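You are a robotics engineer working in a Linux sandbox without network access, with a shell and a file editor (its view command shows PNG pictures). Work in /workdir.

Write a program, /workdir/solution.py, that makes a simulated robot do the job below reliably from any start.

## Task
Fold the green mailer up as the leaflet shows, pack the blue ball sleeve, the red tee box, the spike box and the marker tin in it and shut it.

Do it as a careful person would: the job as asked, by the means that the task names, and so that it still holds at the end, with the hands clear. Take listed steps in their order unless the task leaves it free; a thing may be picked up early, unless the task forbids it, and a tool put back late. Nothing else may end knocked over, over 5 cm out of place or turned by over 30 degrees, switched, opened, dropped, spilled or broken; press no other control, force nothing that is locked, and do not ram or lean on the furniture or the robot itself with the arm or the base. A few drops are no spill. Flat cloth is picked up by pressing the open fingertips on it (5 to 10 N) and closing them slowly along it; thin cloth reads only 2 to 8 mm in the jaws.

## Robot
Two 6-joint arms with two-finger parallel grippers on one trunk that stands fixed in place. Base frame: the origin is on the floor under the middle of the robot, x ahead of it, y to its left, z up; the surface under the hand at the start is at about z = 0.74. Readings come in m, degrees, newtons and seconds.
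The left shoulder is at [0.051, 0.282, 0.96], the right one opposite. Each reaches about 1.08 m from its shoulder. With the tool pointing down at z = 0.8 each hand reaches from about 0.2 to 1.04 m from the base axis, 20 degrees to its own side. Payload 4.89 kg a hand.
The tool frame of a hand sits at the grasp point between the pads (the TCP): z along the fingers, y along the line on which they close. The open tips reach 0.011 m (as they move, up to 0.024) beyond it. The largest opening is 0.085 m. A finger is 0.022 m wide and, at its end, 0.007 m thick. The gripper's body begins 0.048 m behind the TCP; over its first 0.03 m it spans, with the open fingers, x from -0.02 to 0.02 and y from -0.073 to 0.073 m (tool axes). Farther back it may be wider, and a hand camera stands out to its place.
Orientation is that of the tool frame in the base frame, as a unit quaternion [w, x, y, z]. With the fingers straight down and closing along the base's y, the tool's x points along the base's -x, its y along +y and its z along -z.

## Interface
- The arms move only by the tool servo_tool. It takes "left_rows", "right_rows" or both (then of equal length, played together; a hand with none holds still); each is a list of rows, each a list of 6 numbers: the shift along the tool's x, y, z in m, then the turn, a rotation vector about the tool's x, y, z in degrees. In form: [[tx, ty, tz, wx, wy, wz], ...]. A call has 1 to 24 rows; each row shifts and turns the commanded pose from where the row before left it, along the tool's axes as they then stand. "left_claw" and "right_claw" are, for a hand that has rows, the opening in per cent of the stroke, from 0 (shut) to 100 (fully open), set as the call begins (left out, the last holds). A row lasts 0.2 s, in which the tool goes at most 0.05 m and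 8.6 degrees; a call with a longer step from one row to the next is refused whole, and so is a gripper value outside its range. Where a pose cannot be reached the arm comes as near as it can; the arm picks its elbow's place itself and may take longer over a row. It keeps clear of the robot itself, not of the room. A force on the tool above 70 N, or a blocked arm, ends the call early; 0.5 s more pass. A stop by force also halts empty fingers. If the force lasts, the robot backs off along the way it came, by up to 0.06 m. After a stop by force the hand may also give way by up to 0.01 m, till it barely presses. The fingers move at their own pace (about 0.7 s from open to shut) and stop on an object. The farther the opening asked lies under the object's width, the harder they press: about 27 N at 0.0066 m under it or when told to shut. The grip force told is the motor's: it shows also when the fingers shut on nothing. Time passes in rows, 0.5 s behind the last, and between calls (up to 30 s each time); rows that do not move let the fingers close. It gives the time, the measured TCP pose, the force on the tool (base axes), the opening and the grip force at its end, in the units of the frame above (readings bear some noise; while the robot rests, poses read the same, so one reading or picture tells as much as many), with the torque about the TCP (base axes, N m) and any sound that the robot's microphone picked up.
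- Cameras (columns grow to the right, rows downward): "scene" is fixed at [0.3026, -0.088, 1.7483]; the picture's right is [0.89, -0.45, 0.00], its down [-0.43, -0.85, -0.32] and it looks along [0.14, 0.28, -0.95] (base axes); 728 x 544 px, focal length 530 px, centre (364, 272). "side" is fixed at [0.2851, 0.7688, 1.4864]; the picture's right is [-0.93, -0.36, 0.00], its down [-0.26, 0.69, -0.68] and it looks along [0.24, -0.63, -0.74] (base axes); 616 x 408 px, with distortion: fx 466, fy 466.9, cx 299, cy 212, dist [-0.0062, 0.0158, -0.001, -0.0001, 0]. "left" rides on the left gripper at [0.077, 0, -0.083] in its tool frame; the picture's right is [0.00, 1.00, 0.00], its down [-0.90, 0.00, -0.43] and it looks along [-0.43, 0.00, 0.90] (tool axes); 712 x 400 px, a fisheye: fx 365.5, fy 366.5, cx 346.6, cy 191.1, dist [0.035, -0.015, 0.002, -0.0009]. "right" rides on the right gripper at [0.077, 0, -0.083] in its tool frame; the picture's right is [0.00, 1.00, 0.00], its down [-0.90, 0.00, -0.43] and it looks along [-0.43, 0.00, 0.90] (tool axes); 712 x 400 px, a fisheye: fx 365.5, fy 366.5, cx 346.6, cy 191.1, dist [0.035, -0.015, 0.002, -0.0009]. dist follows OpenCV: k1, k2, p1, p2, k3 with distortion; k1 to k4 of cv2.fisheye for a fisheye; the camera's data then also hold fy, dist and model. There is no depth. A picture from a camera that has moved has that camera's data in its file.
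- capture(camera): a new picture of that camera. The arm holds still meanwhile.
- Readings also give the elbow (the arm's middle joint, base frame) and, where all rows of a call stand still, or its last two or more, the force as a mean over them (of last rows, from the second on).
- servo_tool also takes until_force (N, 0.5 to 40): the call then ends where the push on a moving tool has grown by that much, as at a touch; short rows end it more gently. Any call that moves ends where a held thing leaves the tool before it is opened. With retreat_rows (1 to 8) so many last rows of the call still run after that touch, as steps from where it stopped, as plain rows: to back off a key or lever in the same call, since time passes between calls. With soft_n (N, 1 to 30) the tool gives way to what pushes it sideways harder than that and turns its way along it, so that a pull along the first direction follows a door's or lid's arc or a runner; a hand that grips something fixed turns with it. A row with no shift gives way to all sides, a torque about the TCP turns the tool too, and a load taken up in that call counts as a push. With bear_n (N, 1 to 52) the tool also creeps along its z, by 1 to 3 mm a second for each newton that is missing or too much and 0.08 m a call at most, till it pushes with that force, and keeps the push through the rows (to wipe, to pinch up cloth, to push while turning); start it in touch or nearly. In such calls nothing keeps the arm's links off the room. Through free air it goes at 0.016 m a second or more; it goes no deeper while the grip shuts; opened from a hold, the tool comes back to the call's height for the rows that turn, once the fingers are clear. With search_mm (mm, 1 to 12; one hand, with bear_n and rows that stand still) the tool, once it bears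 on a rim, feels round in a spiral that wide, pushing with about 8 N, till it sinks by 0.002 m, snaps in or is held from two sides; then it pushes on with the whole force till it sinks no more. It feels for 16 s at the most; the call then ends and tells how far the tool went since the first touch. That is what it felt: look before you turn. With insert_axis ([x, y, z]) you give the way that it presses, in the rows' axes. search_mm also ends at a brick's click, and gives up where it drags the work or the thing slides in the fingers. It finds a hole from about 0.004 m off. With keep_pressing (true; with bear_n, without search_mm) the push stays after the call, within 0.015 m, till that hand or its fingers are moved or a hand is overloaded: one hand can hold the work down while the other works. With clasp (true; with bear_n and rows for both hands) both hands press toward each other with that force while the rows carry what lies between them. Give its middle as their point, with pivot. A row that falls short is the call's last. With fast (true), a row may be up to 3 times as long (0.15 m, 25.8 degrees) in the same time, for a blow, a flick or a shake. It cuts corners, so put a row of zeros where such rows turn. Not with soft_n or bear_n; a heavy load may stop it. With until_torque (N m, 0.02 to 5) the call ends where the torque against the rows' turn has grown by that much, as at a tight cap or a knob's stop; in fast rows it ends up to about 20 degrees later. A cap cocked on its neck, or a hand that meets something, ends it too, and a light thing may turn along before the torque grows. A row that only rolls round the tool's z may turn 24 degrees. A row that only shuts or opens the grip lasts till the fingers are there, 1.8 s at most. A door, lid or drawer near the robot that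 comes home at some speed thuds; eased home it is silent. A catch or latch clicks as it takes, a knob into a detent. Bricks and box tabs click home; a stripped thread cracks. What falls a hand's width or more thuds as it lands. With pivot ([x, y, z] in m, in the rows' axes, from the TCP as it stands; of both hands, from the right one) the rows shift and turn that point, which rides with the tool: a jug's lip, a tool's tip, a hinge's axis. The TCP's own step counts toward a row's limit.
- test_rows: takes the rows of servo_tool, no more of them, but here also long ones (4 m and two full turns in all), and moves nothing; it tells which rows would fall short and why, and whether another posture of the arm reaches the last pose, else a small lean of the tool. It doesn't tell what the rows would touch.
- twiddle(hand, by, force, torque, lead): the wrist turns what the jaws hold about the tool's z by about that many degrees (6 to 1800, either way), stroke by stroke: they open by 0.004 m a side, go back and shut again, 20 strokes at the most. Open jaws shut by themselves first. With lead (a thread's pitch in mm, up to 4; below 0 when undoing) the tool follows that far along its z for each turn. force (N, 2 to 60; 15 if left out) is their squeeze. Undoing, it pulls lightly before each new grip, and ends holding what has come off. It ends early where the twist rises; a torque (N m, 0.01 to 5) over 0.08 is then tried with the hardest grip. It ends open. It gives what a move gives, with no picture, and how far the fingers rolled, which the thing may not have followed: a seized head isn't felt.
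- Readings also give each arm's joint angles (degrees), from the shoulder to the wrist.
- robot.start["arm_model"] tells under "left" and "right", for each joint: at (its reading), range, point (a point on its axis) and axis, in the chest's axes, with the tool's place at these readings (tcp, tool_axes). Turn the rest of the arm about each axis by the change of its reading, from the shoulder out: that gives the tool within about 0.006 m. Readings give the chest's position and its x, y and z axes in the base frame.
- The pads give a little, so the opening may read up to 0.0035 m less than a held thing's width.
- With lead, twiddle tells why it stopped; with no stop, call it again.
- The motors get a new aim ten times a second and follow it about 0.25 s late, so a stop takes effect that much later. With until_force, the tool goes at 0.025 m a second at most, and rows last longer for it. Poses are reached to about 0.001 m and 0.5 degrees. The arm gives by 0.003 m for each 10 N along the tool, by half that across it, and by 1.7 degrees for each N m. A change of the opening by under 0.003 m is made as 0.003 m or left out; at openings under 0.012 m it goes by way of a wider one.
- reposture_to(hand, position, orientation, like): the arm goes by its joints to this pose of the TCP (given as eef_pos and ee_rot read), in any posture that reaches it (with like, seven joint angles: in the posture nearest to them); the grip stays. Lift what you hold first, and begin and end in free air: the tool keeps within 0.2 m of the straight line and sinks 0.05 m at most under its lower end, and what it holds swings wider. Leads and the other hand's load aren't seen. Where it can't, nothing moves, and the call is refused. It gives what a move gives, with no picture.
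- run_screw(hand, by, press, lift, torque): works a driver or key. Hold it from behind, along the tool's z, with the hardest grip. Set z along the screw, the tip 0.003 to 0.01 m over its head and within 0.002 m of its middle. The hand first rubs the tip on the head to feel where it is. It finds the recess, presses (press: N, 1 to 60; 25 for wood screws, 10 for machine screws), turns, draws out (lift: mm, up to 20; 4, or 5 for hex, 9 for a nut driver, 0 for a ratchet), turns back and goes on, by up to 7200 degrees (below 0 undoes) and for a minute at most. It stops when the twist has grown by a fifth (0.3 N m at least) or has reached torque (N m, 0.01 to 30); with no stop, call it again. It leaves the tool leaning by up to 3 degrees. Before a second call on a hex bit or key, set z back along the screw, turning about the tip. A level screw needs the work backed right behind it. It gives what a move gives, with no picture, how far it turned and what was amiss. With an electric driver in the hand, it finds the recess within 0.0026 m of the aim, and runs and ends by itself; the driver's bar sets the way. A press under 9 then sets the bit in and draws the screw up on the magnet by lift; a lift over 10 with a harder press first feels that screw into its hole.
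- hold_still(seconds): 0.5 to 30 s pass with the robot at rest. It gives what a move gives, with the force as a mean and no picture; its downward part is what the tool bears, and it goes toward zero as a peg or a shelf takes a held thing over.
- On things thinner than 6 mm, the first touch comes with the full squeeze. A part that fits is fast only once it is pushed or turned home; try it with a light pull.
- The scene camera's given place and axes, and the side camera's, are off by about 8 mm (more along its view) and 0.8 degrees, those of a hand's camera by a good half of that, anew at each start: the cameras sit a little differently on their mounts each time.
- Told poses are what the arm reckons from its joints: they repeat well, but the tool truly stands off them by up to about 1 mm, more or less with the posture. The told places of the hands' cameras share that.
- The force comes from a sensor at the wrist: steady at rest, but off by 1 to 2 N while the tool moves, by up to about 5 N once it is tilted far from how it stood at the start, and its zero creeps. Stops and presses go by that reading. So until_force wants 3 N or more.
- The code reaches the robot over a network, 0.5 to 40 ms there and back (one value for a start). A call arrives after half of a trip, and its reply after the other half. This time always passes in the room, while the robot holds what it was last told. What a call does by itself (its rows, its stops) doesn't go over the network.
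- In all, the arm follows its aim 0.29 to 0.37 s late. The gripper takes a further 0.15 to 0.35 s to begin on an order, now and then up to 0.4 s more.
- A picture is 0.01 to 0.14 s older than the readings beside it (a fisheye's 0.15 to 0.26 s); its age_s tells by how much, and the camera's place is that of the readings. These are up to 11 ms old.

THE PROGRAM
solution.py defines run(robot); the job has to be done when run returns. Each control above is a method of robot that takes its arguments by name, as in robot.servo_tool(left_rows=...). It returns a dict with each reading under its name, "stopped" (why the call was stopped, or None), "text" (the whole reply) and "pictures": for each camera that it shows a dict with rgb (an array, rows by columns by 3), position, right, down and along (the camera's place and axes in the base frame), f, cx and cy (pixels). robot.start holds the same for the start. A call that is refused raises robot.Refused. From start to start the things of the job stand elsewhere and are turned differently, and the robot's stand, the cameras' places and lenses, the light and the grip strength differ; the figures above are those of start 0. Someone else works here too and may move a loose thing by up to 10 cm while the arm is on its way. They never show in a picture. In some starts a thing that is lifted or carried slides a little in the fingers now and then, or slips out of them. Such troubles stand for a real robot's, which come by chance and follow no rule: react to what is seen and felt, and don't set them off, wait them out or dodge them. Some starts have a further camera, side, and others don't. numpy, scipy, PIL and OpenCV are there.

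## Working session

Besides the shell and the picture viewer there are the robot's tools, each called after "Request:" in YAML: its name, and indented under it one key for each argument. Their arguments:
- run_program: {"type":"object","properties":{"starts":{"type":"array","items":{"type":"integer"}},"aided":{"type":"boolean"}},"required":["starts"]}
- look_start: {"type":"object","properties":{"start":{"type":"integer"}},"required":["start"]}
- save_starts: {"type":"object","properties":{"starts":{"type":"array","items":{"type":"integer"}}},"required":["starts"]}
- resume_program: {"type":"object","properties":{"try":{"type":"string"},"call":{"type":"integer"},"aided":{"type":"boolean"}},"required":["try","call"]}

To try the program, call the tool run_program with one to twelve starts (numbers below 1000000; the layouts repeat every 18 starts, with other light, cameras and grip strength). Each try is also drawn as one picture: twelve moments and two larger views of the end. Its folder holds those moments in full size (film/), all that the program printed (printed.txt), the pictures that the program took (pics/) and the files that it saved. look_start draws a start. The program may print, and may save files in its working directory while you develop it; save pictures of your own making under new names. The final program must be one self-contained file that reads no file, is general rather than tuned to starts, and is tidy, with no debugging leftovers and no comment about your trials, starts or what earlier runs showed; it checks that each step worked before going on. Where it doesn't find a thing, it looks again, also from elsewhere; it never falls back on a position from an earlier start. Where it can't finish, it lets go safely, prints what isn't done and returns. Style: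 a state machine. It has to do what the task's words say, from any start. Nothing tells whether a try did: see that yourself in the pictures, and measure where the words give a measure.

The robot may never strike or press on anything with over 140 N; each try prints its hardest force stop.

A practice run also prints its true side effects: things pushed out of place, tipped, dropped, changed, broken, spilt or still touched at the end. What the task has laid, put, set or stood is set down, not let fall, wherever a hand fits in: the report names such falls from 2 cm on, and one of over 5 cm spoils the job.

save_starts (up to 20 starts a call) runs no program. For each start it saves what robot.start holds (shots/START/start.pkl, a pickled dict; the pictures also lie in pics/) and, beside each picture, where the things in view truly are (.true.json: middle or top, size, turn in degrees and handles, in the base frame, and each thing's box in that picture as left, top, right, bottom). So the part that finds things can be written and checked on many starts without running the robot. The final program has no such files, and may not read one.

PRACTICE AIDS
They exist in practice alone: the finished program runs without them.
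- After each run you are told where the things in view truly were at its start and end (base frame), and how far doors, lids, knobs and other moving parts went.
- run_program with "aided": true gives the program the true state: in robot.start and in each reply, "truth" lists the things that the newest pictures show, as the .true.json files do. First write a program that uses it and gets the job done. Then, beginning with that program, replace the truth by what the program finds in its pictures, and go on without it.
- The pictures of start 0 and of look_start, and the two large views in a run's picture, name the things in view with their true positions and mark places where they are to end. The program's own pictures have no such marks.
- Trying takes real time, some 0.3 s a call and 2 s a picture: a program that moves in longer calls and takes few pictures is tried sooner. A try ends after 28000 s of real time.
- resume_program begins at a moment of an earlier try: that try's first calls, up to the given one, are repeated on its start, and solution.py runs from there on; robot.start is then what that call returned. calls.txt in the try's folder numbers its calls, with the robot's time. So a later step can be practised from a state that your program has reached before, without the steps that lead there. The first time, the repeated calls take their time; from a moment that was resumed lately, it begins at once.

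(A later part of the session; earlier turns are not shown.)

```bash
cd /workdir; d=$(ls -d runs/* | tail -1); stat -c %y $d/solution.py; cat $d/printed.txt | cut -c1-190 | head -14
```

```text
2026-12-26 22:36:49.137850916 +0000
#2 go t234 L [-45.5  -0.5 109.9] F[ 0.3  0.5 -0.2] w0 R [258.5   0.5 111.2] F[-0.5  1.   0.1] w0 B=87 F=88 tuck=5 wR=9 eBL=86 eFL=94 tR? | 0 0 1 y-0 t0
#4 press t237 L [-45.7  -0.5   4.1] F[ 2.4 -5.6 29.2] w0 B=85 eFR=92 tR? | 0 0 1 y-0 t0
#7 edge t241 R [250.9   0.1   1.5] F[1.1 0.7 0.2] w0 | 0 0 1 y-0 t0 (l29)
#8 edge+ t242 R [250.9   0.1   1.6] F[ 5.  -0.7  0.7] w0 | 0 0 1 y-0 t0 (l29)
#9 edge+ t243 R [250.8   0.2   1.6] F[8.8 0.3 1.5] w0 | 0 0 1 y-0 t0 (l29)
#10 lift t245 R [242.2   0.5  34.1] F[12.1  0.3  4.1] w0 tR=14 iR=15 | 0 1 1 y-0 t0 (l29)
#11 lift t247 R [219.4   0.3  58.2] F[ 6.4 -0.1  7.6] w0 tR=9 iR=50 | -1 1 1 y-0 t0 (l29)
#12 free t248 R [261.8   0.   61.4] F[-0.3  0.2  0. ] w0 tR=-0 iR=20 | -1 1 1 y-0 t0 (l29)
#13 p1a t251 R [178.4  -0.2  82.9] F[ 1.8 -0.1 -0.1] w0 oR=23 tR=14 iR=56 | -1 1 1 y-0 t0 (l28)
#14 p1b t256 R [67.9  0.  96. ] F[ 0.2 -0.3  1.1] w0 oR=87 tR=12 iR=58 | -1 1 1 y-0 t0 (l29)
#15 p1c t258 R [193.5   0.8  90.5] F[-0.2  0.4  0.4] w0 oR=45 tR=1 iR=31 | -1 1 1 y-0 t0 (l28)
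#17 (46, 0, 30, 25, 0) t261 R [167.6   0.5  60.2] F[ 0.7 -0.3 -1.3] w0 eBR=88 | -1 1 1 y-0 t0 (l29)
#18 (90, 4, 38, 5, 0) t263 R [106.2  -0.5  83.9] F[ 1.9 -0.1  0.5] w0 eBR=90 oR=90 | -1 1 1 y-0 t0 (l28)
#19 (91, 30, 45, -8, 0) t264 R [97.8  0.8 81.8] F[4.5 1.5 4.6] w0 tR=15 iR=55 | -1 1 1 y-0 t0 (l28)
```

```bash
cd /workdir; ls; ls dev runs; cat dev/lib.py
```

```text
__pycache__
dev
pics
runs
shots
solution.py
start0
v
dev:
cam.py
e1.py
e10.py
e11.py
e12.py
e13.py
e14.py
e2.py
e3.py
e4.py
e5.py
e6.py
e7.py
e8.py
e9.py
ear_search.py
film.py
geo.py
layouts.pkl
lib.py
mk.sh
model.py
mont.py
prim.py
t1.py

runs:
002_start4
003_start4
004_start4
005_start4
006_start4
007_start4
008_start4
009_start4
010_start4
011_start4
012_start4
013_start4
014_start4
015_start4
016_start4
017_start4
018_start4
019_start4
020_start4
021_start4
022_start4
023_start4
024_start4
025_start4
026_start4
027_start4
028_start4
import numpy as np, time, json, pickle, os
from scipy.spatial.transform import Rotation as Rot
np.set_printoptions(precision=1,suppress=True,linewidth=200)
def quat_R(q): return Rot.from_quat([q[1],q[2],q[3],q[0]]).as_matrix()
def rot(ax,d):
    ax=np.array(ax,float); return Rot.from_rotvec(ax/np.linalg.norm(ax)*d,degrees=True).as_matrix()
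def Rz(d): return rot([0,0,1],d)
def Ry(d): return rot([0,1,0],d)
def Rx(d): return rot([1,0,0],d)
def T(R=np.eye(3),p=(0,0,0)):
    M=np.eye(4); M[:3,:3]=R; M[:3,3]=p; return M
def inv(M): return T(M[:3,:3].T,-M[:3,:3].T@M[:3,3])
def lerp(A,B,s):
    w=Rot.from_matrix(A[:3,:3].T@B[:3,:3]).as_rotvec()
    return T(A[:3,:3]@Rot.from_rotvec(w*s).as_matrix(),A[:3,3]*(1-s)+B[:3,3]*s)
def dist(A,B):
    return np.linalg.norm(A[:3,3]-B[:3,3]), np.degrees(Rot.from_matrix(A[:3,:3].T@B[:3,:3]).magnitude())
def reach(w):  # mm beyond the TCP at opening w mm
    return 24-(56.9-np.sqrt(57.15**2-(w/2-5.4)**2))
def ori(cam,lean=0,toward=0):
    """fingers down, camera side (tool x) at azimuth cam; wrist leaned by `lean` toward azimuth `toward` (mailer frame)"""
    R=Rz(cam)@np.diag([1.,-1,-1])
    a=np.radians(toward)
    return rot([-np.sin(a),np.cos(a),0],lean)@R
def tip(p,R,at=(0,0),w=0):
    """TCP pose (mm, mailer frame) that puts tip point `at` (tool x,y) at p"""
    return T(R,np.array(p,float)-R@np.array([at[0],at[1],reach(w)]))
def low(R,w=0):
    """height of tip centre over lowest tip corner"""
    return abs(R[2,0])*11+abs(R[2,1])*(w/2+7)
SH={'back wall':'B','front wall':'F','lid':'lid','tuck flap':'tuck','left lid wing':'wL','right lid wing':'wR','left back ear':'eBL','right back ear':'eBR','left front ear':'eFL','right front ear':'eFR','left outer wall':'oL','right outer wall':'oR','left wall top':'tL','right wall top':'tR','left inner wall':'iL','right inner wall':'iR'}
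HANDS=('left','right')
class Bot:
    def __init__(s,robot):
        s.robot=robot; s.r=robot.start; s.truth={}; s.note(s.r)
        s.cmd={h:s.meas(h) for h in HANDS}
        s.M=np.eye(4); s.n=0; s.watch=[]; s.last={}
        s.sync()
    def note(s,r):
        s.now={t['name']:t for t in r.get('truth',[])}
        s.truth.update(s.now)
    def sync(s):
        t=s.truth.get('green mailer')
        if t: s.M=T(Rz(t['yaw']),[t['centre'][0]*1000,t['centre'][1]*1000,740])
    def meas(s,h): return T(quat_R(s.r[h+'_ee_rot']),np.array(s.r[h+'_eef_pos'])*1000)
    def cur(s,h): return inv(s.M)@s.cmd[h]
    def act(s,h): return inv(s.M)@s.meas(h)
    def tipnow(s,h,at=(0,0)):
        return (s.act(h)@np.array([at[0],at[1],reach(s.r[h+'_gripper_width']*1000),1]))[:3]
    def force(s,h): return s.M[:3,:3].T@np.array(s.r[h+'_contact_force'])
    def angles(s):
        o=[]
        for n,k in SH.items():
            t=s.now.get('green mailer '+n)
            if t and abs(t['now']-s.last.get(k,0))>=1.5: o.append('%s=%.0f'%(k,t['now'])); s.last[k]=t['now']
            if not t and k in s.watch: o.append(k+'?')
        t=s.now.get('green mailer')
        if t:
            p=(inv(s.M)@np.append(np.array(t['centre'])*1000,1))[:3]
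            o.append('| %.0f %.0f %.0f y%.0f t%s'%(*p,t['yaw']-np.degrees(np.arctan2(s.M[1,0],s.M[0,0])),t.get('tilt')))
        return ' '.join(o)
    def log(s,tag,hs=HANDS):
        x=[l for l in s.r['text'].split('\n') if not l.startswith(('t:','left_','right_','chest','left joints','right joints','stops so'))]
        x=['(%s%.0f)'%(h[0],np.linalg.norm(s.force(h))) for h in HANDS if h not in hs and np.linalg.norm(s.force(h))>2.5]+x
        print('#%d'%s.n,tag,'t%.0f'%s.r['t'],*['%s %s F%s w%.0f'%(h[0].upper(),s.tipnow(h),s.force(h),s.r[h+'_gripper_width']*1000) for h in hs],s.angles(),*[l[:160] for l in x],flush=True)
    def move(s,left=None,right=None,lw=None,rw=None,step=40,turn=8,tag='',hold=0,**kw):
        P={h:([p] if isinstance(p,np.ndarray) else list(p)) for h,p in (('left',left),('right',right)) if p is not None}
        for h,w in (('left',lw),('right',rw)):
            if w is not None and h not in P: P[h]=[s.cur(h)]
        n=max(len(p) for p in P.values())
        for h in P: P[h]=[s.cmd[h]]+[s.M@p for p in P[h]]+[s.M@P[h][-1]]*(n-len(P[h]))
        Q={h:[] for h in P}
        for i in range(n):
            k=int(max([1]+[np.ceil(max(d/step,a/turn)-1e-6) for d,a in (dist(P[h][i],P[h][i+1]) for h in P)]))
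            for h in P: Q[h]+=[lerp(P[h][i],P[h][i+1],(j+1)/k) for j in range(k)]
        for h in P: Q[h]+=[Q[h][-1]]*hold
        N=len(next(iter(Q.values())))
        for i in range(0,N,24):
            a={}
            for h in Q:
                rows=[];A=s.cmd[h]
                for B in Q[h][i:i+24]:
                    D=inv(A)@B; A=B
                    rows.append([float(x) for x in list(D[:3,3]/1000)+list(Rot.from_matrix(D[:3,:3]).as_rotvec(degrees=True))])
                a[h+'_rows']=rows; s.cmd[h]=A
                w=lw if h=='left' else rw
                if w is not None and i==0: a[h+'_claw']=float(np.clip(w/85*100,0,100))
            s.r=s.robot.servo_tool(**a,**kw); s.n+=1; s.note(s.r)
            if s.r['stopped'] or 'out of reach' in s.r['text']:
                print('   STOP',s.n,s.r['stopped'])
                for h in Q: s.cmd[h]=s.meas(h)
                break
        if tag is not None: s.log(tag,list(P))
        return s.r['stopped']
    def wait(s,t,tag='wait'):
        s.r=s.robot.hold_still(seconds=t); s.n+=1; s.note(s.r); s.log(tag,[])
    def cap(s,*cams):
        for c in cams:
            r=s.robot.capture(camera=c); s.n+=1; s.note(r); print('#%d'%s.n,'cap',c,s.angles(),flush=True)
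        return r['pictures'][c]
    def shift(s,h,d):
        A=s.cur(h); A[:3,3]+=d; return A
    def drift(s):
        for h in HANDS: print('  drift',h,(s.meas(h)-s.cmd[h])[:3,3],'%.2f'%dist(s.meas(h),s.cmd[h])[1],np.array(s.r[h+'_joint angles']))
```

```bash
cd /workdir/dev; cat model.py prim.py; echo ------; cat e12.py; echo ------; cat e14.py; cat mk.sh
```

```text
def mirror(P): return [(-u,v) for u,v in P][::-1]
def flipv(P): return [(u,-v) for u,v in P][::-1]
def rect(u0,u1,v0,v1): return [(u0,v0),(u1,v0),(u1,v1),(u0,v1)]
EAR=[(97.5,59.5),(149,59.5),(149,104),(124,118),(97.5,120)]
WING=[(90,125),(104,129),(118,138),(132,152),(146,173),(146,205),(90,226)]
PANELS={'base':(None,None,None,rect(-100.5,100.5,-56.5,56.5)),
 'F':('base',(0,-56.5),(0,-1),rect(-97.5,97.5,-121.5,-56.5)),
 'B':('base',(0,56.5),(0,1),rect(-97.5,97.5,56.5,123)),
 'lid':('B',(0,123),(0,1),rect(-90,90,123,233)),
 'tuck':('lid',(0,233),(0,1),[(-84.5,233),(84.5,233),(84.5,275),(79,287),(67,292),(-67,292),(-79,287),(-84.5,275)])}
for _s,_k in ((1,'R'),(-1,'L')):
    _m=(lambda P:P) if _s>0 else mirror
    PANELS['eB'+_k]=('B',(97.5*_s,0),(_s,0),_m(EAR))
    PANELS['eF'+_k]=('F',(97.5*_s,0),(_s,0),_m(flipv(EAR)))
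    PANELS['w'+_k]=('lid',(90*_s,0),(_s,0),_m(WING))
    PANELS['o'+_k]=('base',(100.5*_s,0),(_s,0),_m(rect(100.5,168,-57.5,57.5)))
    PANELS['t'+_k]=('o'+_k,(168*_s,0),(_s,0),_m(rect(168,175,-56,56)))
    PANELS['i'+_k]=('t'+_k,(175*_s,0),(_s,0),_m([(175,-54),(237.5,-50.5),(237.5,50.5),(175,54)]))
def frames(A):
    """4x4 of each panel: flat blank coordinates (u,v,0 = mid-plane) -> mailer frame"""
    F={}
    for n,(par,p,o,poly) in PANELS.items():
        if par is None: F[n]=T(p=(0,0,1.5)); continue
        R=rot([o[1],-o[0],0],A.get(n,0)+1e-9); p=np.array([p[0],p[1],0.])
        F[n]=F[par]@T(R,p-R@p)
    return F
def pt(A,n,u,v,h=0): return (frames(A)[n]@[u,v,h,1])[:3]
def d2(a): a=np.radians(a); return np.array([np.cos(a),np.sin(a)])
def chain_pt(lens,angs,s=None):
    """point on the outer face of a chain (out, up) at length s from the first hinge; also its direction"""
    p=np.array([0,1.5]);a=0
    if s is None: s=sum(lens)
    for i,(L,t) in enumerate(zip(lens,angs)):
        a+=t
        if s<=L or i==len(lens)-1: return p+d2(a)*s+1.5*d2(a-90),a
        p=p+d2(a)*L; s-=L
def plane_pose(hinge,az,q,lean,cam_out):
    """leading bottom edge of the shut tip at q=(out,up) in the fold plane; az = outward azimuth; lean>0 outward"""
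    R=ori(az if cam_out else az+180,lean,az)
    o=d2(az)
    p=[hinge[0]+o[0]*q[0],hinge[1]+o[1]*q[0],q[1]]
    return tip(p,R,at=(-11 if cam_out else 11,0))
def press(b,h,p,R,w,depth=7,other=None):
    b.move(**{h:tip([p[0],p[1],p[2]+low(R,w)+4],R,w=w)},tag=None)
    b.move(**{h:tip([p[0],p[1],p[2]+low(R,w)-depth],R,w=w)},step=3,hold=2,tag='press')
def catch(b,h,hinge,az,L,cam_out,over=1.5):
    P=lambda q:plane_pose(hinge,az,q,0,cam_out)
    b.move(**{h:[P([L+6,30]),P([L+6,4])]},tag=None)
    b.move(**{h:P([L+6,-1.0])},step=2,hold=2,tag='table')
    b.move(**{h:[P([L+5,0.3]),P([L-over,0.3])]},step=2,hold=2,tag='edge')
def nick(b,h,hinge,az,L,cam_out,upto=62,over=2.5,more=1.5,lean=-5):
    """lift a single flat flap by its edge till its crease takes a set"""
    P=lambda q,l=lean:plane_pose(hinge,az,np.array(q,float),l,cam_out)
    b.move(**{h:[P([L+6,30]),P([L+6,4])]},tag=None)
    b.move(**{h:P([L+6,-1.0])},step=2,hold=1,tag=None)
    b.move(**{h:[P([L+3,-0.2]),P([L-over,-0.2])]},step=2,hold=1,tag='edge')
    path=[]
    for a in np.linspace(0,upto,13)[1:]:
        r=L-over-more*a/upto
        path.append(P(np.array([0,1.5])+r*d2(a)+1.2*d2(a-90)))
    b.move(**{h:path},hold=0,tag='nick')
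    q=np.array([0,1.5])+(L+8)*d2(upto-4)
    b.move(**{h:[P(q),P([L+10,q[1]])]},tag='free')
def lift_edge(b,h,hinge,az,L,cam_out,upto,lean0,lean1,over=2.5,more=1.5,tag='lift',first=False,free=True):
    P=lambda q,l:plane_pose(hinge,az,np.array(q,float),l,cam_out)
    if first: b.move(**{h:P([L+7,40],lean0)},tag=None)
    b.move(**{h:[P([L+7,4],lean0)]},tag=None)
    path=[P([L+6,1.5],lean0),P([L+5,-0.6],lean0),P([L+3,-0.6],lean0),P([L+1,-0.6],lean0),P([L-1,-0.6],lean0),P([L-over,-0.6],lean0),P([L-over,-0.6],lean0)]
    b.move(**{h:path},step=3,hold=0,tag='edge')
    path=[]
    for a in np.linspace(0,upto,int(upto/4)+1)[1:]:
        r=L-over-more*a/upto
        path.append(P(np.array([0,1.5])+r*d2(a)+2.1*d2(a-90),lean0+(lean1-lean0)*a/upto))
    b.move(**{h:path},hold=0,tag=tag)
    if free:
        q=np.array([0,1.5])+(L+8)*d2(upto-4)
        b.move(**{h:[P(q,lean1),P([L+8,q[1]],lean1)]},tag='free')
def hinge_pt(lens,angs):
    p=np.array([0,1.5]);a=0
    for L,t in zip(lens,angs):
        a+=t; p=p+d2(a)*L
    return p
def tuck_pose(u,B,lid,th,s=55,dr=0):
    """TCP pinching the tuck, whose absolute direction is th"""
    q=hinge_pt((66.5,110),(B,lid)); e=q-[0,1.5]; q=q+dr*e/np.linalg.norm(e)+s*d2(th)
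    return T(ori(180,90-th,90),[u,56.5+q[0],q[1]])
def keys(f,K,n=4):
    P=[]
    for k0,k1 in zip(K[:-1],K[1:]):
        for s in np.linspace(0,1,n+1)[1:]: P.append(f(*(np.array(k0,float)*(1-s)+np.array(k1,float)*s)))
    return P
def hold_on(b,h,p,R,w,depth,z=90):
    b.move(**{h:[b.shift(h,[0,0,max(0,z-b.tipnow(h)[2])]),tip([p[0],p[1],z],R,w=w)],h[0]+'w':w},tag=None)
    press(b,h,[p[0],p[1],3],R,w,depth)
def up(b,h,z=120): b.move(**{h:b.shift(h,[0,0,max(0,z-b.tipnow(h)[2])])},tag=None)
def ear_pose(s,f,e,wall=88,gap=0,r=40,z=24):
    """s=+1 right, f=+1 back"""
    Tn=frames({'B':wall,'F':wall,('eB' if f>0 else 'eF')+('R' if s>0 else 'L'):e})[('eB' if f>0 else 'eF')+('R' if s>0 else 'L')]
    p=(Tn@[s*(97.5+r),f*(56.5+z),-1.5-gap,1])[:3]; n=-Tn[:3,2]
    k=np.clip((e-80)/65,0,1)
    if f>0: lean,tw,cam=38-8*k,-55*k,-45-45*k
    else: lean,tw,cam=20,0,-45-45*k
    if s<0: tw,cam=180-tw,180-cam
    R=ori(cam,lean,tw)
    return tip(p+n*(abs(n@R[:,0])*11+abs(n@R[:,1])*7),R)
def ear(b,h,s,f,upto=158):
    E=lambda e,gap=0:ear_pose(s,f,e,gap=gap)
    A=E(-20,14); pre=A.copy(); pre[:3,3]+=[s*45,0,0]; hi=pre.copy(); hi[2,3]+=90
    b.move(**{h:[hi,pre,A]},tag=None)
    b.move(**{h:keys(E,[(-20,),(upto,)],17)},hold=2,tag='ear'); b.wait(10)
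    P=keys(E,[(upto,0),(85,6)],6); Q=P[-1].copy(); Q[:3,3]+=[s*30,0,0]; Z=Q.copy(); Z[2,3]+=90
    b.move(**{h:P+[Q,Z]},tag='off')
def nick1(b,h,hinge,az,L,cam_out,upto=72,lean=-8,over=2.5,more=2.5,dwell=5):
    P=lambda q:plane_pose(hinge,az,np.array(q,float),lean,cam_out)
    b.move(**{h:[P([L+7,40]),P([L+7,4])]},tag=None)
    b.move(**{h:[P([L+6,1.5]),P([L+5,-0.3]),P([L+1,-0.3]),P([L-over,-0.3]),P([L-over,-0.3])]},step=2,tag='edge')
    f=lambda a:P(np.array([0,1.5])+(L-over-more*a/upto)*d2(a)+1.8*d2(a-90))
    b.move(**{h:keys(f,[(0,),(upto,)],18)},tag='lift')
    if dwell: b.wait(dwell)
    q=np.array([0,1.5])+(L+8)*d2(upto-6)
    b.move(**{h:[P(q),P([L+10,q[1]])]},tag='free')
def side_pose(s,o,phi,along,w,corner,drop=0,dz=0,do=0):
    """inner finger's back corner (corner=7) or pad corner (0) on the outer face of the inner wall"""
    q,a=chain_pt((67.5,7,65.5),(o,phi/2,phi/2),74.5+along)
    out=100.5+q[0]+corner+w/2+do
    return tip([s*out,0,q[1]-drop+dz],ori(-90),w=w)
def side_nick(b,h,s):
    g='left' if h=='right' else 'right'
    az=0 if s>0 else 180
    up(b,g,110);up(b,h,110)
    R=ori(az+180,6,az+180)
    b.move(**{g:[tip([-s*150,-20,110],ori(-90)),tip([-s*52,0,110],R)],g[0]+'w':0,
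       h:[plane_pose((s*175,0),az,[72,110],-8,True)],h[0]+'w':0},tag='go')
    press(b,g,[-s*52,0,3],R,0,8); b.sync()
    nick1(b,h,(s*175,0),az,65.5,True,dwell=0,upto=66)
def side_roll(b,h,s,w=70):
    S=lambda *a,**k:side_pose(s,*a,**k)
    A=S(0,18,65.5,w,7,drop=12,do=6); Z=A.copy(); Z[2,3]+=70
    b.move(**{h:[Z,A],h[0]+'w':w},tag='at')
    f=lambda o,phi,drop:S(o,phi,65.5,w,7,drop=drop,do=-1.0)
    b.move(**{h:keys(f,[(0,20,14),(0,35,22),(3,52,23),(11,64,23),(20,70,23)],3)},hold=1,tag='s1')
    f=lambda o,phi,al:S(o,phi,al,w,7)
    b.move(**{h:keys(f,[(20,70,42.5),(45,82,42)],4)},hold=1,tag='s2')
    b.move(**{h:keys(f,[(45,82,42),(70,94,42),(80,100,42)],3)},hold=1,tag='s3')
    b.cap('side')
    f=lambda o,phi,al:S(o,phi,al,w,0)
    b.move(**{h:keys(f,[(80,100,35),(87,110,37),(90,125,40)],3)},hold=1,tag='s4')
    b.cap('side')
    for ww,ui,z in ((60,62,45),(50,62,43),(42,63,38),(34,71,31),(26,78,26),(19,85,23),(13,91,22)):
        b.move(**{h:tip([s*(ui+ww/2),0,z],ori(-90),w=ww),h[0]+'w':ww},hold=2,step=5,tag='sq%d'%ww)
    b.move(**{h:tip([s*97,0,21],ori(-90),w=10),h[0]+'w':5},hold=4,tag='shut')
    b.cap('side')
    b.move(**{h[0]+'w':30},hold=4,tag='open')
    up(b,h,100)
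def need(b,name,lo,hi=999):
    for n,k in SH.items():
        if k==name:
            v=b.truth['green mailer '+n]['now']
            if not lo<=v<=hi: raise RuntimeError('FAILED %s=%.0f'%(name,v))
def nick2(b,h,hinge,az,L,cam_out,upto=60,lean=-8,N=9,n=12):
    P=lambda q:plane_pose(hinge,az,np.array(q,float),lean,cam_out)
    b.move(**{h:[P([L+7,30]),P([L+7,4]),P([L+5,-0.3])]},tag=None)
    ax=P([0,0])[:3,:3].T@np.append(-d2(az),0)
    kw=dict(bear_n=N,insert_axis=[float(x) for x in ax])
    b.move(**{h:[P([L+2,-0.3]),P([L,-0.3])]},hold=3,tag='edge',**kw)
    b.drift()
    d=(b.act(h)-b.cur(h))[:3,3]; print(d)
    f=lambda a:P(np.array([0,1.5])+L*d2(a)+1.8*d2(a-90))
    b.move(**{h:keys(f,[(0,),(upto,)],n)},tag='lift',**kw)
    b.drift()
    q=np.array([0,1.5])+(L+12)*d2(upto-6)
    b.move(**{h:[P(q),P([L+12,q[1]])]},tag='free')
    b.drift()
def nick3(b,h,hinge,az,L,cam_out,upto=58,lean=-4,N=12,more=3):
    P=lambda q:plane_pose(hinge,az,np.array(q,float),lean,cam_out)
    o=np.append(d2(az),0)
    b.move(**{h:P([L+9,25])},tag=None)
    for k in range(3):
        b.move(**{h:[P([L+9,4]),P([L+7,-0.3])]},tag=None)
        r=L-1.5
        b.move(**{h:P([r,-0.3])},step=5,hold=1,tag='edge')
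        for j in range(3):
            n=b.force(h)@o
            if n>N-3: break
            r-=min(3,(N-n)/3.5)
            b.move(**{h:P([r,-0.3])},hold=1,tag='edge+')
        f=lambda a:P(np.array([0,1.5])+np.array([r-L,0])+(L-more*min(a/40,1))*d2(a)+1.8*d2(a-90))
        b.move(**{h:keys(f,[(0,),(30,)],10)},tag='lift')
        if b.force(h)@o>3.5: break
        b.move(**{h:P([L+9,35])},tag='again')
    b.move(**{h:keys(f,[(30,),(upto,)],5)},tag='lift')
    q=np.array([0,1.5])+(L+8)*d2(upto-6)
    b.move(**{h:[P(q),P([L+10,q[1]])]},tag='free')
------
def run(robot):
    b=Bot(robot)
    H=(20,-56.5)
    b.move(right=plane_pose(H,-90,[72,80],-8,True),left=tip([5,25,90],ori(135,35,135)),lw=0,rw=0,tag='go')
    press(b,'left',[15,15,3],ori(135,35,135),0,12)
    H=(28,-56.5)
    nick3(b,'right',H,-90,65,True); need(b,'F',15)
    def FP(a,s,lean): return plane_pose(H,-90,chain_pt([65],[a],s)[0],lean,True)
    def FE(a,drop): return plane_pose(H,-90,chain_pt([65],[a],65)[0]-[0,drop],0,True)
    b.move(right=[plane_pose(H,-90,[68,12],0,True)],tag='re')
    b.move(right=keys(FE,[(25,16),(90,14)],8)+keys(FP,[(90,51,0),(154,53,0)],8),hold=2,tag='F'); b.wait(12)
    b.move(right=keys(FP,[(154,53,0),(76,56,5)],7),tag='back')
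    up(b,'right',130);up(b,'left',130); b.sync()
    R2=ori(-45,35,-45)
    b.move(left=plane_pose((-20,233),90,[67,130],-8,False),right=tip([0,185,130],R2),tag='go')
    press(b,'right',[0,185,3],R2,0,12)
    nick3(b,'left',(-20,233),90,60,False); need(b,'tuck',15)
    RR=ori(0,10,0); V=ori(180); u=-10; w=70
    b.move(right=[b.shift('right',[0,0,110]),tip([195,0,120],RR,w=85)],rw=85,left=[b.shift('left',[0,0,30]),tip([u,296-w/2,80],V,w=w)],lw=w,tag='go')
    press(b,'right',[195,0,3],RR,85,9); b.sync()
    b.move(left=[tip([u,296-w/2,10],V,w=w)],tag='down')
    f=lambda a,dz:tip([u,233+60*np.cos(np.radians(a))+1.5-w/2,1.5+60*np.sin(np.radians(a))-dz],V,w=w)
    b.move(left=keys(f,[(20,12),(25,17),(85,25)],5),step=8,hold=1,tag='raise')
    b.move(left=tuck_pose(u,0,0,90),lw=0,hold=5,tag='pinch')
    TP=lambda *a,**k:tuck_pose(u,*a,**k)
    b.move(left=keys(TP,[(0,0,90),(15,6,90),(60,8,92),(105,6,95),(138,6,105)],5),hold=1,tag='swing')
    up(b,'right',120)
    RP=ori(0,15,0)
    WP=lambda a,gap=0:tip(pt({'B':a},'B',55,56.5+52,-1.5-gap),RP,at=(-11,7))
    Z=WP(135); Z[2,3]+=70
    b.move(right=[Z,WP(135,8)],rw=0,tag='over')
    b.move(right=keys(WP,[(135,8),(153,0)],5),left=keys(TP,[(138,6,105),(146,-3,110)],5),hold=2,tag='Bpress'); b.wait(12)
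    b.move(right=keys(WP,[(153,0),(135,8)],3)+[Z],tag='off')
    b.move(right=tip([195,0,120],RR,w=85),rw=85,tag=None); b.sync()
    press(b,'right',[195,0,3],RR,85,9)
    b.move(left=keys(TP,[(146,-3,110),(90,2,105),(90,0,90)],6),hold=2,tag='d')
    b.move(lw=50,hold=4,tag='open')
    b.move(left=b.shift('left',[0,0,60]),tag='up')
    b.cap('side'); b.sync(); need(b,'B',70); need(b,'F',70)
    b.move(left=[b.shift('left',[-170,0,0])],lw=0,tag=None)
    ear(b,'left',-1,1); ear(b,'left',-1,-1)
    up(b,'right',120)
    hold_on(b,'left',[-195,0],ori(180,10,180),85,9); b.sync()
    b.move(rw=0,tag=None)
    ear(b,'right',1,1); ear(b,'right',1,-1)
    R=ori(0); P=lambda v,z:tip([20,v,z],R)
    b.move(right=[P(-100,110),P(-100,52)],tag=None)
    b.move(right=P(-58-7+1.5,52),step=8,hold=1,tag='F up')
    b.move(right=[P(-100,52),P(-100,110),P(-100,280),P(140,280),P(140,215)],tag='F off')
    b.move(right=P(58+7-25,215),step=12,hold=1,tag='B up')
    b.move(right=[P(120,215),P(120,280),tip([150,-20,280],R)],tag='B off')
    b.cap('side')
    b.drift()
------
def CP(s,o,t,i,r,lean,gap=0,drop=0):
    """shut hand, leading bottom edge on the outer face of the inner wall"""
    q,a=chain_pt((67.5,7,65.5),(o,t,i),74.5+r)
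    q=q+gap*d2(a-90)-drop*d2(90-lean)
    q[1]=max(q[1],1.5)
    return plane_pose((s*100.5,0),0 if s>0 else 180,q,lean,True)
def SP(s,o,t,i,r,w,gap=0):
    q,a=chain_pt((67.5,7,65.5),(o,t,i),74.5+r); q=q+gap*d2(a-90)
    corner=7*np.clip((190-a)/20,0,1)
    return tip([s*(100.5+q[0]+corner+w/2),0,q[1]],ori(-90),w=w)
def steps(b,h,f,K,n=3):
    for k0,k1 in zip(K[:-1],K[1:]):
        b.move(**{h:keys(f,[k0,k1],n)},hold=1,tag=str(k1))

def pass1(b,h,s):
    f=lambda o,i,drop,gap:CP(s,o,8,i,65.5,0,gap,drop)
    b.move(**{h:[plane_pose((s*100.5,0),0 if s>0 else 180,[150,8],0,True)]+keys(f,[(0,12,16,-1),(0,27,20,-1),(5,44,20,-1),(15,54,20,-1),(28,54,20,-1)],3)},tag='p1a')
    f=lambda o,i,gap:CP(s,o,8,i,45.5,0,gap)
    b.move(**{h:keys(f,[(28,54,-1),(60,56,0),(92,56,0)],4)},hold=10,tag='p1b')
    b.move(**{h:keys(f,[(92,56,0),(60,36,0),(40,25,10)],3)},tag='p1c')
def pass2(b,h,s):
    f=lambda o,t,i,lean,gap:CP(s,o,t,i,11,lean,gap)
    b.move(**{h:f(46,0,30,25,22)},tag=None)
    steps(b,h,f,[(46,0,30,25,22),(46,0,30,25,0),(90,4,38,5,0),(91,30,45,-8,0),(91,60,45,-18,0),(91,85,45,-22,0)])
    b.cap('side'); b.wait(3)
    b.move(**{h:keys(f,[(91,85,45,-22,0),(88,45,35,-5,2),(60,35,30,0,8),(45,30,30,0,25)],3)},tag='p2off')
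def pass3(b,h,s,w=70):
    f=lambda o,t,i,r,gap:SP(s,o,t,i,r,w,gap)
    up(b,h,150)
    A=f(50,38,30,42,18); Z=A.copy(); Z[2,3]+=60
    b.move(**{h:[Z,A],h[0]+'w':w},tag='at')
    steps(b,h,f,[(50,38,30,42,18),(50,38,30,42,0),(90,60,45,42,0),(92,88,45,42,0),(91,90,60,42,0)])
    for ww,ui,z in ((34,77,29),(22,84,27),(14,90,25)):
        b.move(**{h:tip([s*(ui+ww/2),0,z],ori(-90),w=ww),h[0]+'w':ww},hold=1,step=5,tag='sq%d'%ww)
    b.move(**{h:tip([s*97.3,0,24],ori(-90),w=10),h[0]+'w':7},hold=3,tag='shut')
    b.cap('side')
    b.move(**{h[0]+'w':30},hold=3,tag='open')
    up(b,h,100)
def run(robot):
    b=Bot(robot); b.watch=['tR','iR']; h='right'; s=1
    R=ori(180,10,180)
    up(b,'left',110); b.cmd['left']=b.meas('left')
    b.move(left=[tip([-45,0,110],R)],lw=0,right=[plane_pose((s*175,0),0,[72,110],-4,True)],tag='go')
    press(b,'left',[-45,0,3],R,0,10); b.sync()
    nick3(b,h,(s*175,0),0,65.5,True,N=9,more=2)
    pass1(b,h,s); pass2(b,h,s); pass3(b,h,s)
    b.cap('side','right')
#!/bin/bash
cat /workdir/dev/lib.py "$@" > /workdir/solution.py; python3 -m py_compile /workdir/solution.py
echo 'print("\n"*0,end="")' >/dev/null
```

```bash
cd /workdir; cat runs/028_start4/printed.txt | cut -c1-260; ls runs/028_start4 runs/028_start4/pics; cat dev/geo.py
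```

```text
#2 go t234 L [-45.5  -0.5 109.9] F[ 0.3  0.5 -0.2] w0 R [258.5   0.5 111.2] F[-0.5  1.   0.1] w0 B=87 F=88 tuck=5 wR=9 eBL=86 eFL=94 tR? | 0 0 1 y-0 t0
#4 press t237 L [-45.7  -0.5   4.1] F[ 2.4 -5.6 29.2] w0 B=85 eFR=92 tR? | 0 0 1 y-0 t0
#7 edge t241 R [250.9   0.1   1.5] F[1.1 0.7 0.2] w0 | 0 0 1 y-0 t0 (l29)
#8 edge+ t242 R [250.9   0.1   1.6] F[ 5.  -0.7  0.7] w0 | 0 0 1 y-0 t0 (l29)
#9 edge+ t243 R [250.8   0.2   1.6] F[8.8 0.3 1.5] w0 | 0 0 1 y-0 t0 (l29)
#10 lift t245 R [242.2   0.5  34.1] F[12.1  0.3  4.1] w0 tR=14 iR=15 | 0 1 1 y-0 t0 (l29)
#11 lift t247 R [219.4   0.3  58.2] F[ 6.4 -0.1  7.6] w0 tR=9 iR=50 | -1 1 1 y-0 t0 (l29)
#12 free t248 R [261.8   0.   61.4] F[-0.3  0.2  0. ] w0 tR=-0 iR=20 | -1 1 1 y-0 t0 (l29)
#13 p1a t251 R [178.4  -0.2  82.9] F[ 1.8 -0.1 -0.1] w0 oR=23 tR=14 iR=56 | -1 1 1 y-0 t0 (l28)
#14 p1b t256 R [67.9  0.  96. ] F[ 0.2 -0.3  1.1] w0 oR=87 tR=12 iR=58 | -1 1 1 y-0 t0 (l29)
#15 p1c t258 R [193.5   0.8  90.5] F[-0.2  0.4  0.4] w0 oR=45 tR=1 iR=31 | -1 1 1 y-0 t0 (l28)
#17 (46, 0, 30, 25, 0) t261 R [167.6   0.5  60.2] F[ 0.7 -0.3 -1.3] w0 eBR=88 | -1 1 1 y-0 t0 (l29)
#18 (90, 4, 38, 5, 0) t263 R [106.2  -0.5  83.9] F[ 1.9 -0.1  0.5] w0 eBR=90 oR=90 | -1 1 1 y-0 t0 (l28)
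#19 (91, 30, 45, -8, 0) t264 R [97.8  0.8 81.8] F[4.5 1.5 4.6] w0 tR=15 iR=55 | -1 1 1 y-0 t0 (l28)
#20 (91, 60, 45, -18, 0) t266 R [93.9  0.8 76.7] F[1.5 2.1 6.5] w0 tR=34 iR=65 | -1 1 1 y-0 t0 (l28)
#21 (91, 85, 45, -22, 0) t267 R [93.3  0.7 71.4] F[ 0.   0.7 10.9] w0 oR=89 tR=68 iR=48 | -1 1 1 y-0 t0 (l28)
#22 cap side | -1 1 1 y-0 t0
#23 wait t271 tR=72 iR=43 | -1 1 1 y-0 t0 (l28) (r10)
#24 p2off t273 R [185.2   0.6  72.9] F[-0.6  0.7  0.6] w0 eBR=88 oR=50 tR=38 iR=34 | -1 1 1 y-0 t0 (l28)
#26 at t278 R [184.5   0.7 106.8] F[-0.6  0.5  0.2] w71 | -1 1 1 y-0 t0 (l28)
#27 (50, 38, 30, 42, 0) t279 R [168.9   0.3  98.3] F[0.5 0.6 0.2] w71 | -1 1 1 y-0 t0 (l28)
#28 (90, 60, 45, 42, 0) t280 R [89.8  0.3 63.7] F[0.7 0.9 1.3] w71 oR=89 tR=58 iR=47 | -1 1 1 y-0 t0 (l28)
#29 (92, 88, 45, 42, 0) t282 R [96.5  0.1 41.2] F[-0.5  0.7  1.8] w71 tR=74 iR=58 | -1 1 1 y-0 t0 (l28)
#30 (91, 90, 60, 42, 0) t283 R [106.7   0.3  33.6] F[-2.5  0.   0.4] w71 eFR=89 iR=76 | -1 1 1 y-0 t0 (l28)
#31 sq34 t285 R [95.4  0.3 29.4] F[-0.8 -0.3  0.9] w34 tR=72 iR=87 | -1 1 1 y-0 t0 (l28)
#32 sq22 t286 R [95.6  0.3 27.1] F[-1.4 -0.8  1.1] w22 iR=95 | -1 1 1 y-0 t0 (l28)
#33 sq14 t287 R [95.9  0.1 26.5] F[-7.1  1.2  2.3] w15 iR=102 | -1 1 1 y-0 t0 (l28)
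#34 shut t289 R [97.5  0.4 26.2] F[-3.7  0.3  2.7] w9 tR=70 iR=110 | 0 1 1 y-0 t0 (l28)
#35 cap side | 0 1 1 y-0 t0
#36 open t291 R [97.4  0.1 27.5] F[-1.1  0.9  0.8] w31 tR=66 iR=98 | 0 1 1 y-0 t0 (l28)
#38 cap side tR=41 iR=60 | 0 1 1 y-0 t0
#39 cap right | 0 1 1 y-0 t0
runs/028_start4:
calls.txt
film
film.png
pics
printed.txt
solution.py

runs/028_start4/pics:
111_side.json
111_side.png
135_side.json
135_side.png
150_side.json
150_side.png
153_side.json
153_side.png
154_right.json
154_right.png
import numpy as np, pickle, json, cv2
exec(open('/workdir/dev/lib.py').read()); exec(open('/workdir/dev/model.py').read())
def boxpts(x,y,z,step=4):
    g=[np.linspace(a,b,max(2,int(abs(b-a)/step)+1)) for a,b in (x,y,z)]
    G=np.stack(np.meshgrid(*g,indexing='ij'),-1); m=np.zeros(G.shape[:3],bool)
    m[[0,-1]]=1;m[:,[0,-1]]=1;m[:,:,[0,-1]]=1
    return G[m]
def bar(a,b,r,hx):
    a=np.array(a,float);b=np.array(b,float);L=np.linalg.norm(b-a);d=(b-a)/L;n=np.array([-d[1],d[0]])
    P=boxpts((-hx,hx),(-r,r),(-r*.7,L+r*.7),5); q=a+P[:,1:2]*n+P[:,2:3]*d
    return np.c_[P[:,0],q]
def cyl(r,z0,z1,step=8):
    a=np.linspace(0,2*np.pi,int(2*np.pi*r/step),endpoint=False)
    return np.array([[r*np.cos(t),r*np.sin(t),z] for z in np.arange(z0,z1+1,step) for t in a])
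_H={}
def hand(w):
    """dict part -> points in tool frame"""
    w=round(w)
    if w in _H: return _H[w]
    yf=w/2+7.5; zf=reach(w)-44.5; q=np.radians(46*(1-w/85)-7); de=(30.6+31.7*np.cos(q),54.9-138.4+31.7*np.sin(q))
    pad=boxpts((-11,11),(w/2,w/2+7),(zf+7,zf+44.5),3.5)
    link=np.vstack([bar((yf,zf),(yf+18,zf-6.5),6,13.5),bar((w/2+8,zf+16),(yf+6,zf),4,11),bar((yf+18,zf-6.5),de,5.5,13),bar((30.6,-83.5),de,6,13),bar((13.2,-77.5),(yf,zf),5,19.5)])
    body=np.vstack([cyl(37.5,-142,-104),boxpts((-30,30),(-42,42),(-104,-76),6),boxpts((-19,19),(-20,20),(-76,-64),6)])
    c=boxpts((-21,21),(-21,21),(-24,2),6)@Ry(-25.5).T+[77,0,-83]
    cam=np.vstack([c,boxpts((35,85),(-6,6),(-118,-104),6)])
    m=np.array([1,-1,1])
    _H[w]={'pad+':pad,'pad-':pad*m,'link':np.vstack([link,link*m]),'body':np.vstack([body,cyl(45,-290,-142,12)]),'cam':cam}
    return _H[w]
def panel_dist(P,Tn,poly):
    Q=(P-Tn[:3,3])@Tn[:3,:3]; poly=np.array(poly,float); e=np.roll(poly,-1,0)-poly
    n=np.c_[e[:,1],-e[:,0]]; n/=np.linalg.norm(n,axis=1)[:,None]
    d=((Q[:,None,:2]-poly)*n).sum(-1).max(1); h=abs(Q[:,2])-1.5
    return np.where((d<0)&(h<0),np.maximum(d,h),np.hypot(np.maximum(d,0),np.maximum(h,0)))
def clear(X,w,A,lim=12,skip=()):
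    out={};F=frames(A)
    for part,P in hand(w).items():
        P=P@X[:3,:3].T+X[:3,3]
        for n in PANELS:
            if n in skip: continue
            d=panel_dist(P,F[n],PANELS[n][3]).min()
            if d<lim: out[part+':'+n]=round(d,1)
        if P[:,2].min()<lim: out[part+':table']=round(P[:,2].min(),1)
    return out
def handhand(X,w,Y,v):
    from scipy.spatial import cKDTree
    P=np.vstack(list(hand(w).values()))@X[:3,:3].T+X[:3,3];Q=np.vstack(list(hand(v).values()))@Y[:3,:3].T+Y[:3,3]
    return cKDTree(P).query(Q[::2])[0].min()
def draw(A,hands,views=((0,0),(90,0),(0,90),(35,30)),sc=1.0,c=(0,0,90),size=(460,400)):
    ims=[]
    for az,el in views:
        R=Rz(az); r=R@[1,0,0]; f=R@Rx(-el)@[0,1,0]; up=np.cross(r,f)
        pr=lambda P:np.c_[size[0]/2+sc*(P-c)@r,size[1]/2-sc*(P-c)@up].astype(np.int32)
        im=np.full((size[1],size[0],3),255,np.uint8)
        for (X,w),col in zip(hands,((200,0,0),(0,0,200),(200,120,0),(120,0,200))):
            for p in pr(np.vstack(list(hand(w).values()))@X[:3,:3].T+X[:3,3]):
                if 0<=p[0]<size[0] and 0<=p[1]<size[1]: im[p[1],p[0]]=col
        for n,Tn in frames(A).items():
            P=np.array([[u,v,0] for u,v in PANELS[n][3]])@Tn[:3,:3].T+Tn[:3,3]
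            cv2.polylines(im,[pr(P)],True,(0,140,0),1,cv2.LINE_AA)
        ims.append(im)
    return np.hstack(ims)
# ---- arm
_S=pickle.load(open('/workdir/shots/4/start.pkl','rb'))['arm_model']
def arm_fk(h,q):
    m=_S[h]; G=np.eye(4); pts=[];ax=[]
    for i in range(7):
        p=np.array(m['point'][i])*1000+[0,0,960]; a=np.array(m['axis'][i])
        pts.append((G@np.append(p,1))[:3]); ax.append(G[:3,:3]@a)
        if i==2: continue
        R=rot(a,q[i]-m['at'][i]+1e-12); G=G@T(R,p-R@p)
    return G@T(np.array(m['tool_axes']).T,np.array(m['tcp'])*1000+[0,0,960]),np.array(pts),np.array(ax)
def arm_ik(h,X):
    """joint angles in the start's posture, or None"""
    s=1 if h=='left' else -1
    z=X[:3,2]; W=X[:3,3]-242.1*z; d=W[:2]-[60,420*s]; r=np.hypot(*d)
    if r<135: return None
    az=np.arctan2(d[1],d[0])+s*np.arcsin(134/r)
    e=np.array([np.cos(az),np.sin(az),0]); n=np.array([-e[1],e[0],0])
    a=np.cross(z,n); a=a/np.linalg.norm(a)
    P=W-100*a; x=(P-[60,420*s,0])@e; y=P[2]-960; D=np.hypot(x,y)
    c=(D*D-425**2-392.2**2)/(2*425*392.2)
    if abs(c)>1: return None
    el=np.arccos(c); sh=np.arctan2(x,y)-np.arctan2(392.2*np.sin(el),425+392.2*np.cos(el))
    w1=np.degrees(sh+el-np.arctan2(-a[2],a@e))
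    w2=90+s*np.degrees(np.arcsin(z@n))
    q=np.array([-s*np.degrees(az),np.degrees(sh),0,np.degrees(el),w1,w2,0])
    Y=arm_fk(h,q)[0]; D=Y[:3,:3].T@X[:3,:3]; q[6]=-s*np.degrees(np.arctan2(D[1,0],D[0,0]))
    return q
if __name__=='__main__':
    for h in HANDS:
        for q in ([10,20,0,90,100,70,30],[35.8,34.3,0,112.6,153,81.6,-53.7],[2.7,34.3,0,61,59.2,88.4,-87.8]):
            X=arm_fk(h,q)[0]; print(h,q,arm_ik(h,X))
    from PIL import Image
    Image.fromarray(draw(dict(B=90,F=90,eBL=90,eFL=90,oL=90,tL=60,iL=60),[(tip([-50,0,45],ori(-90),w=55),55),(tip([195,0,3],ori(0,10,0)),0)])).save('/workdir/v/a.png')
```

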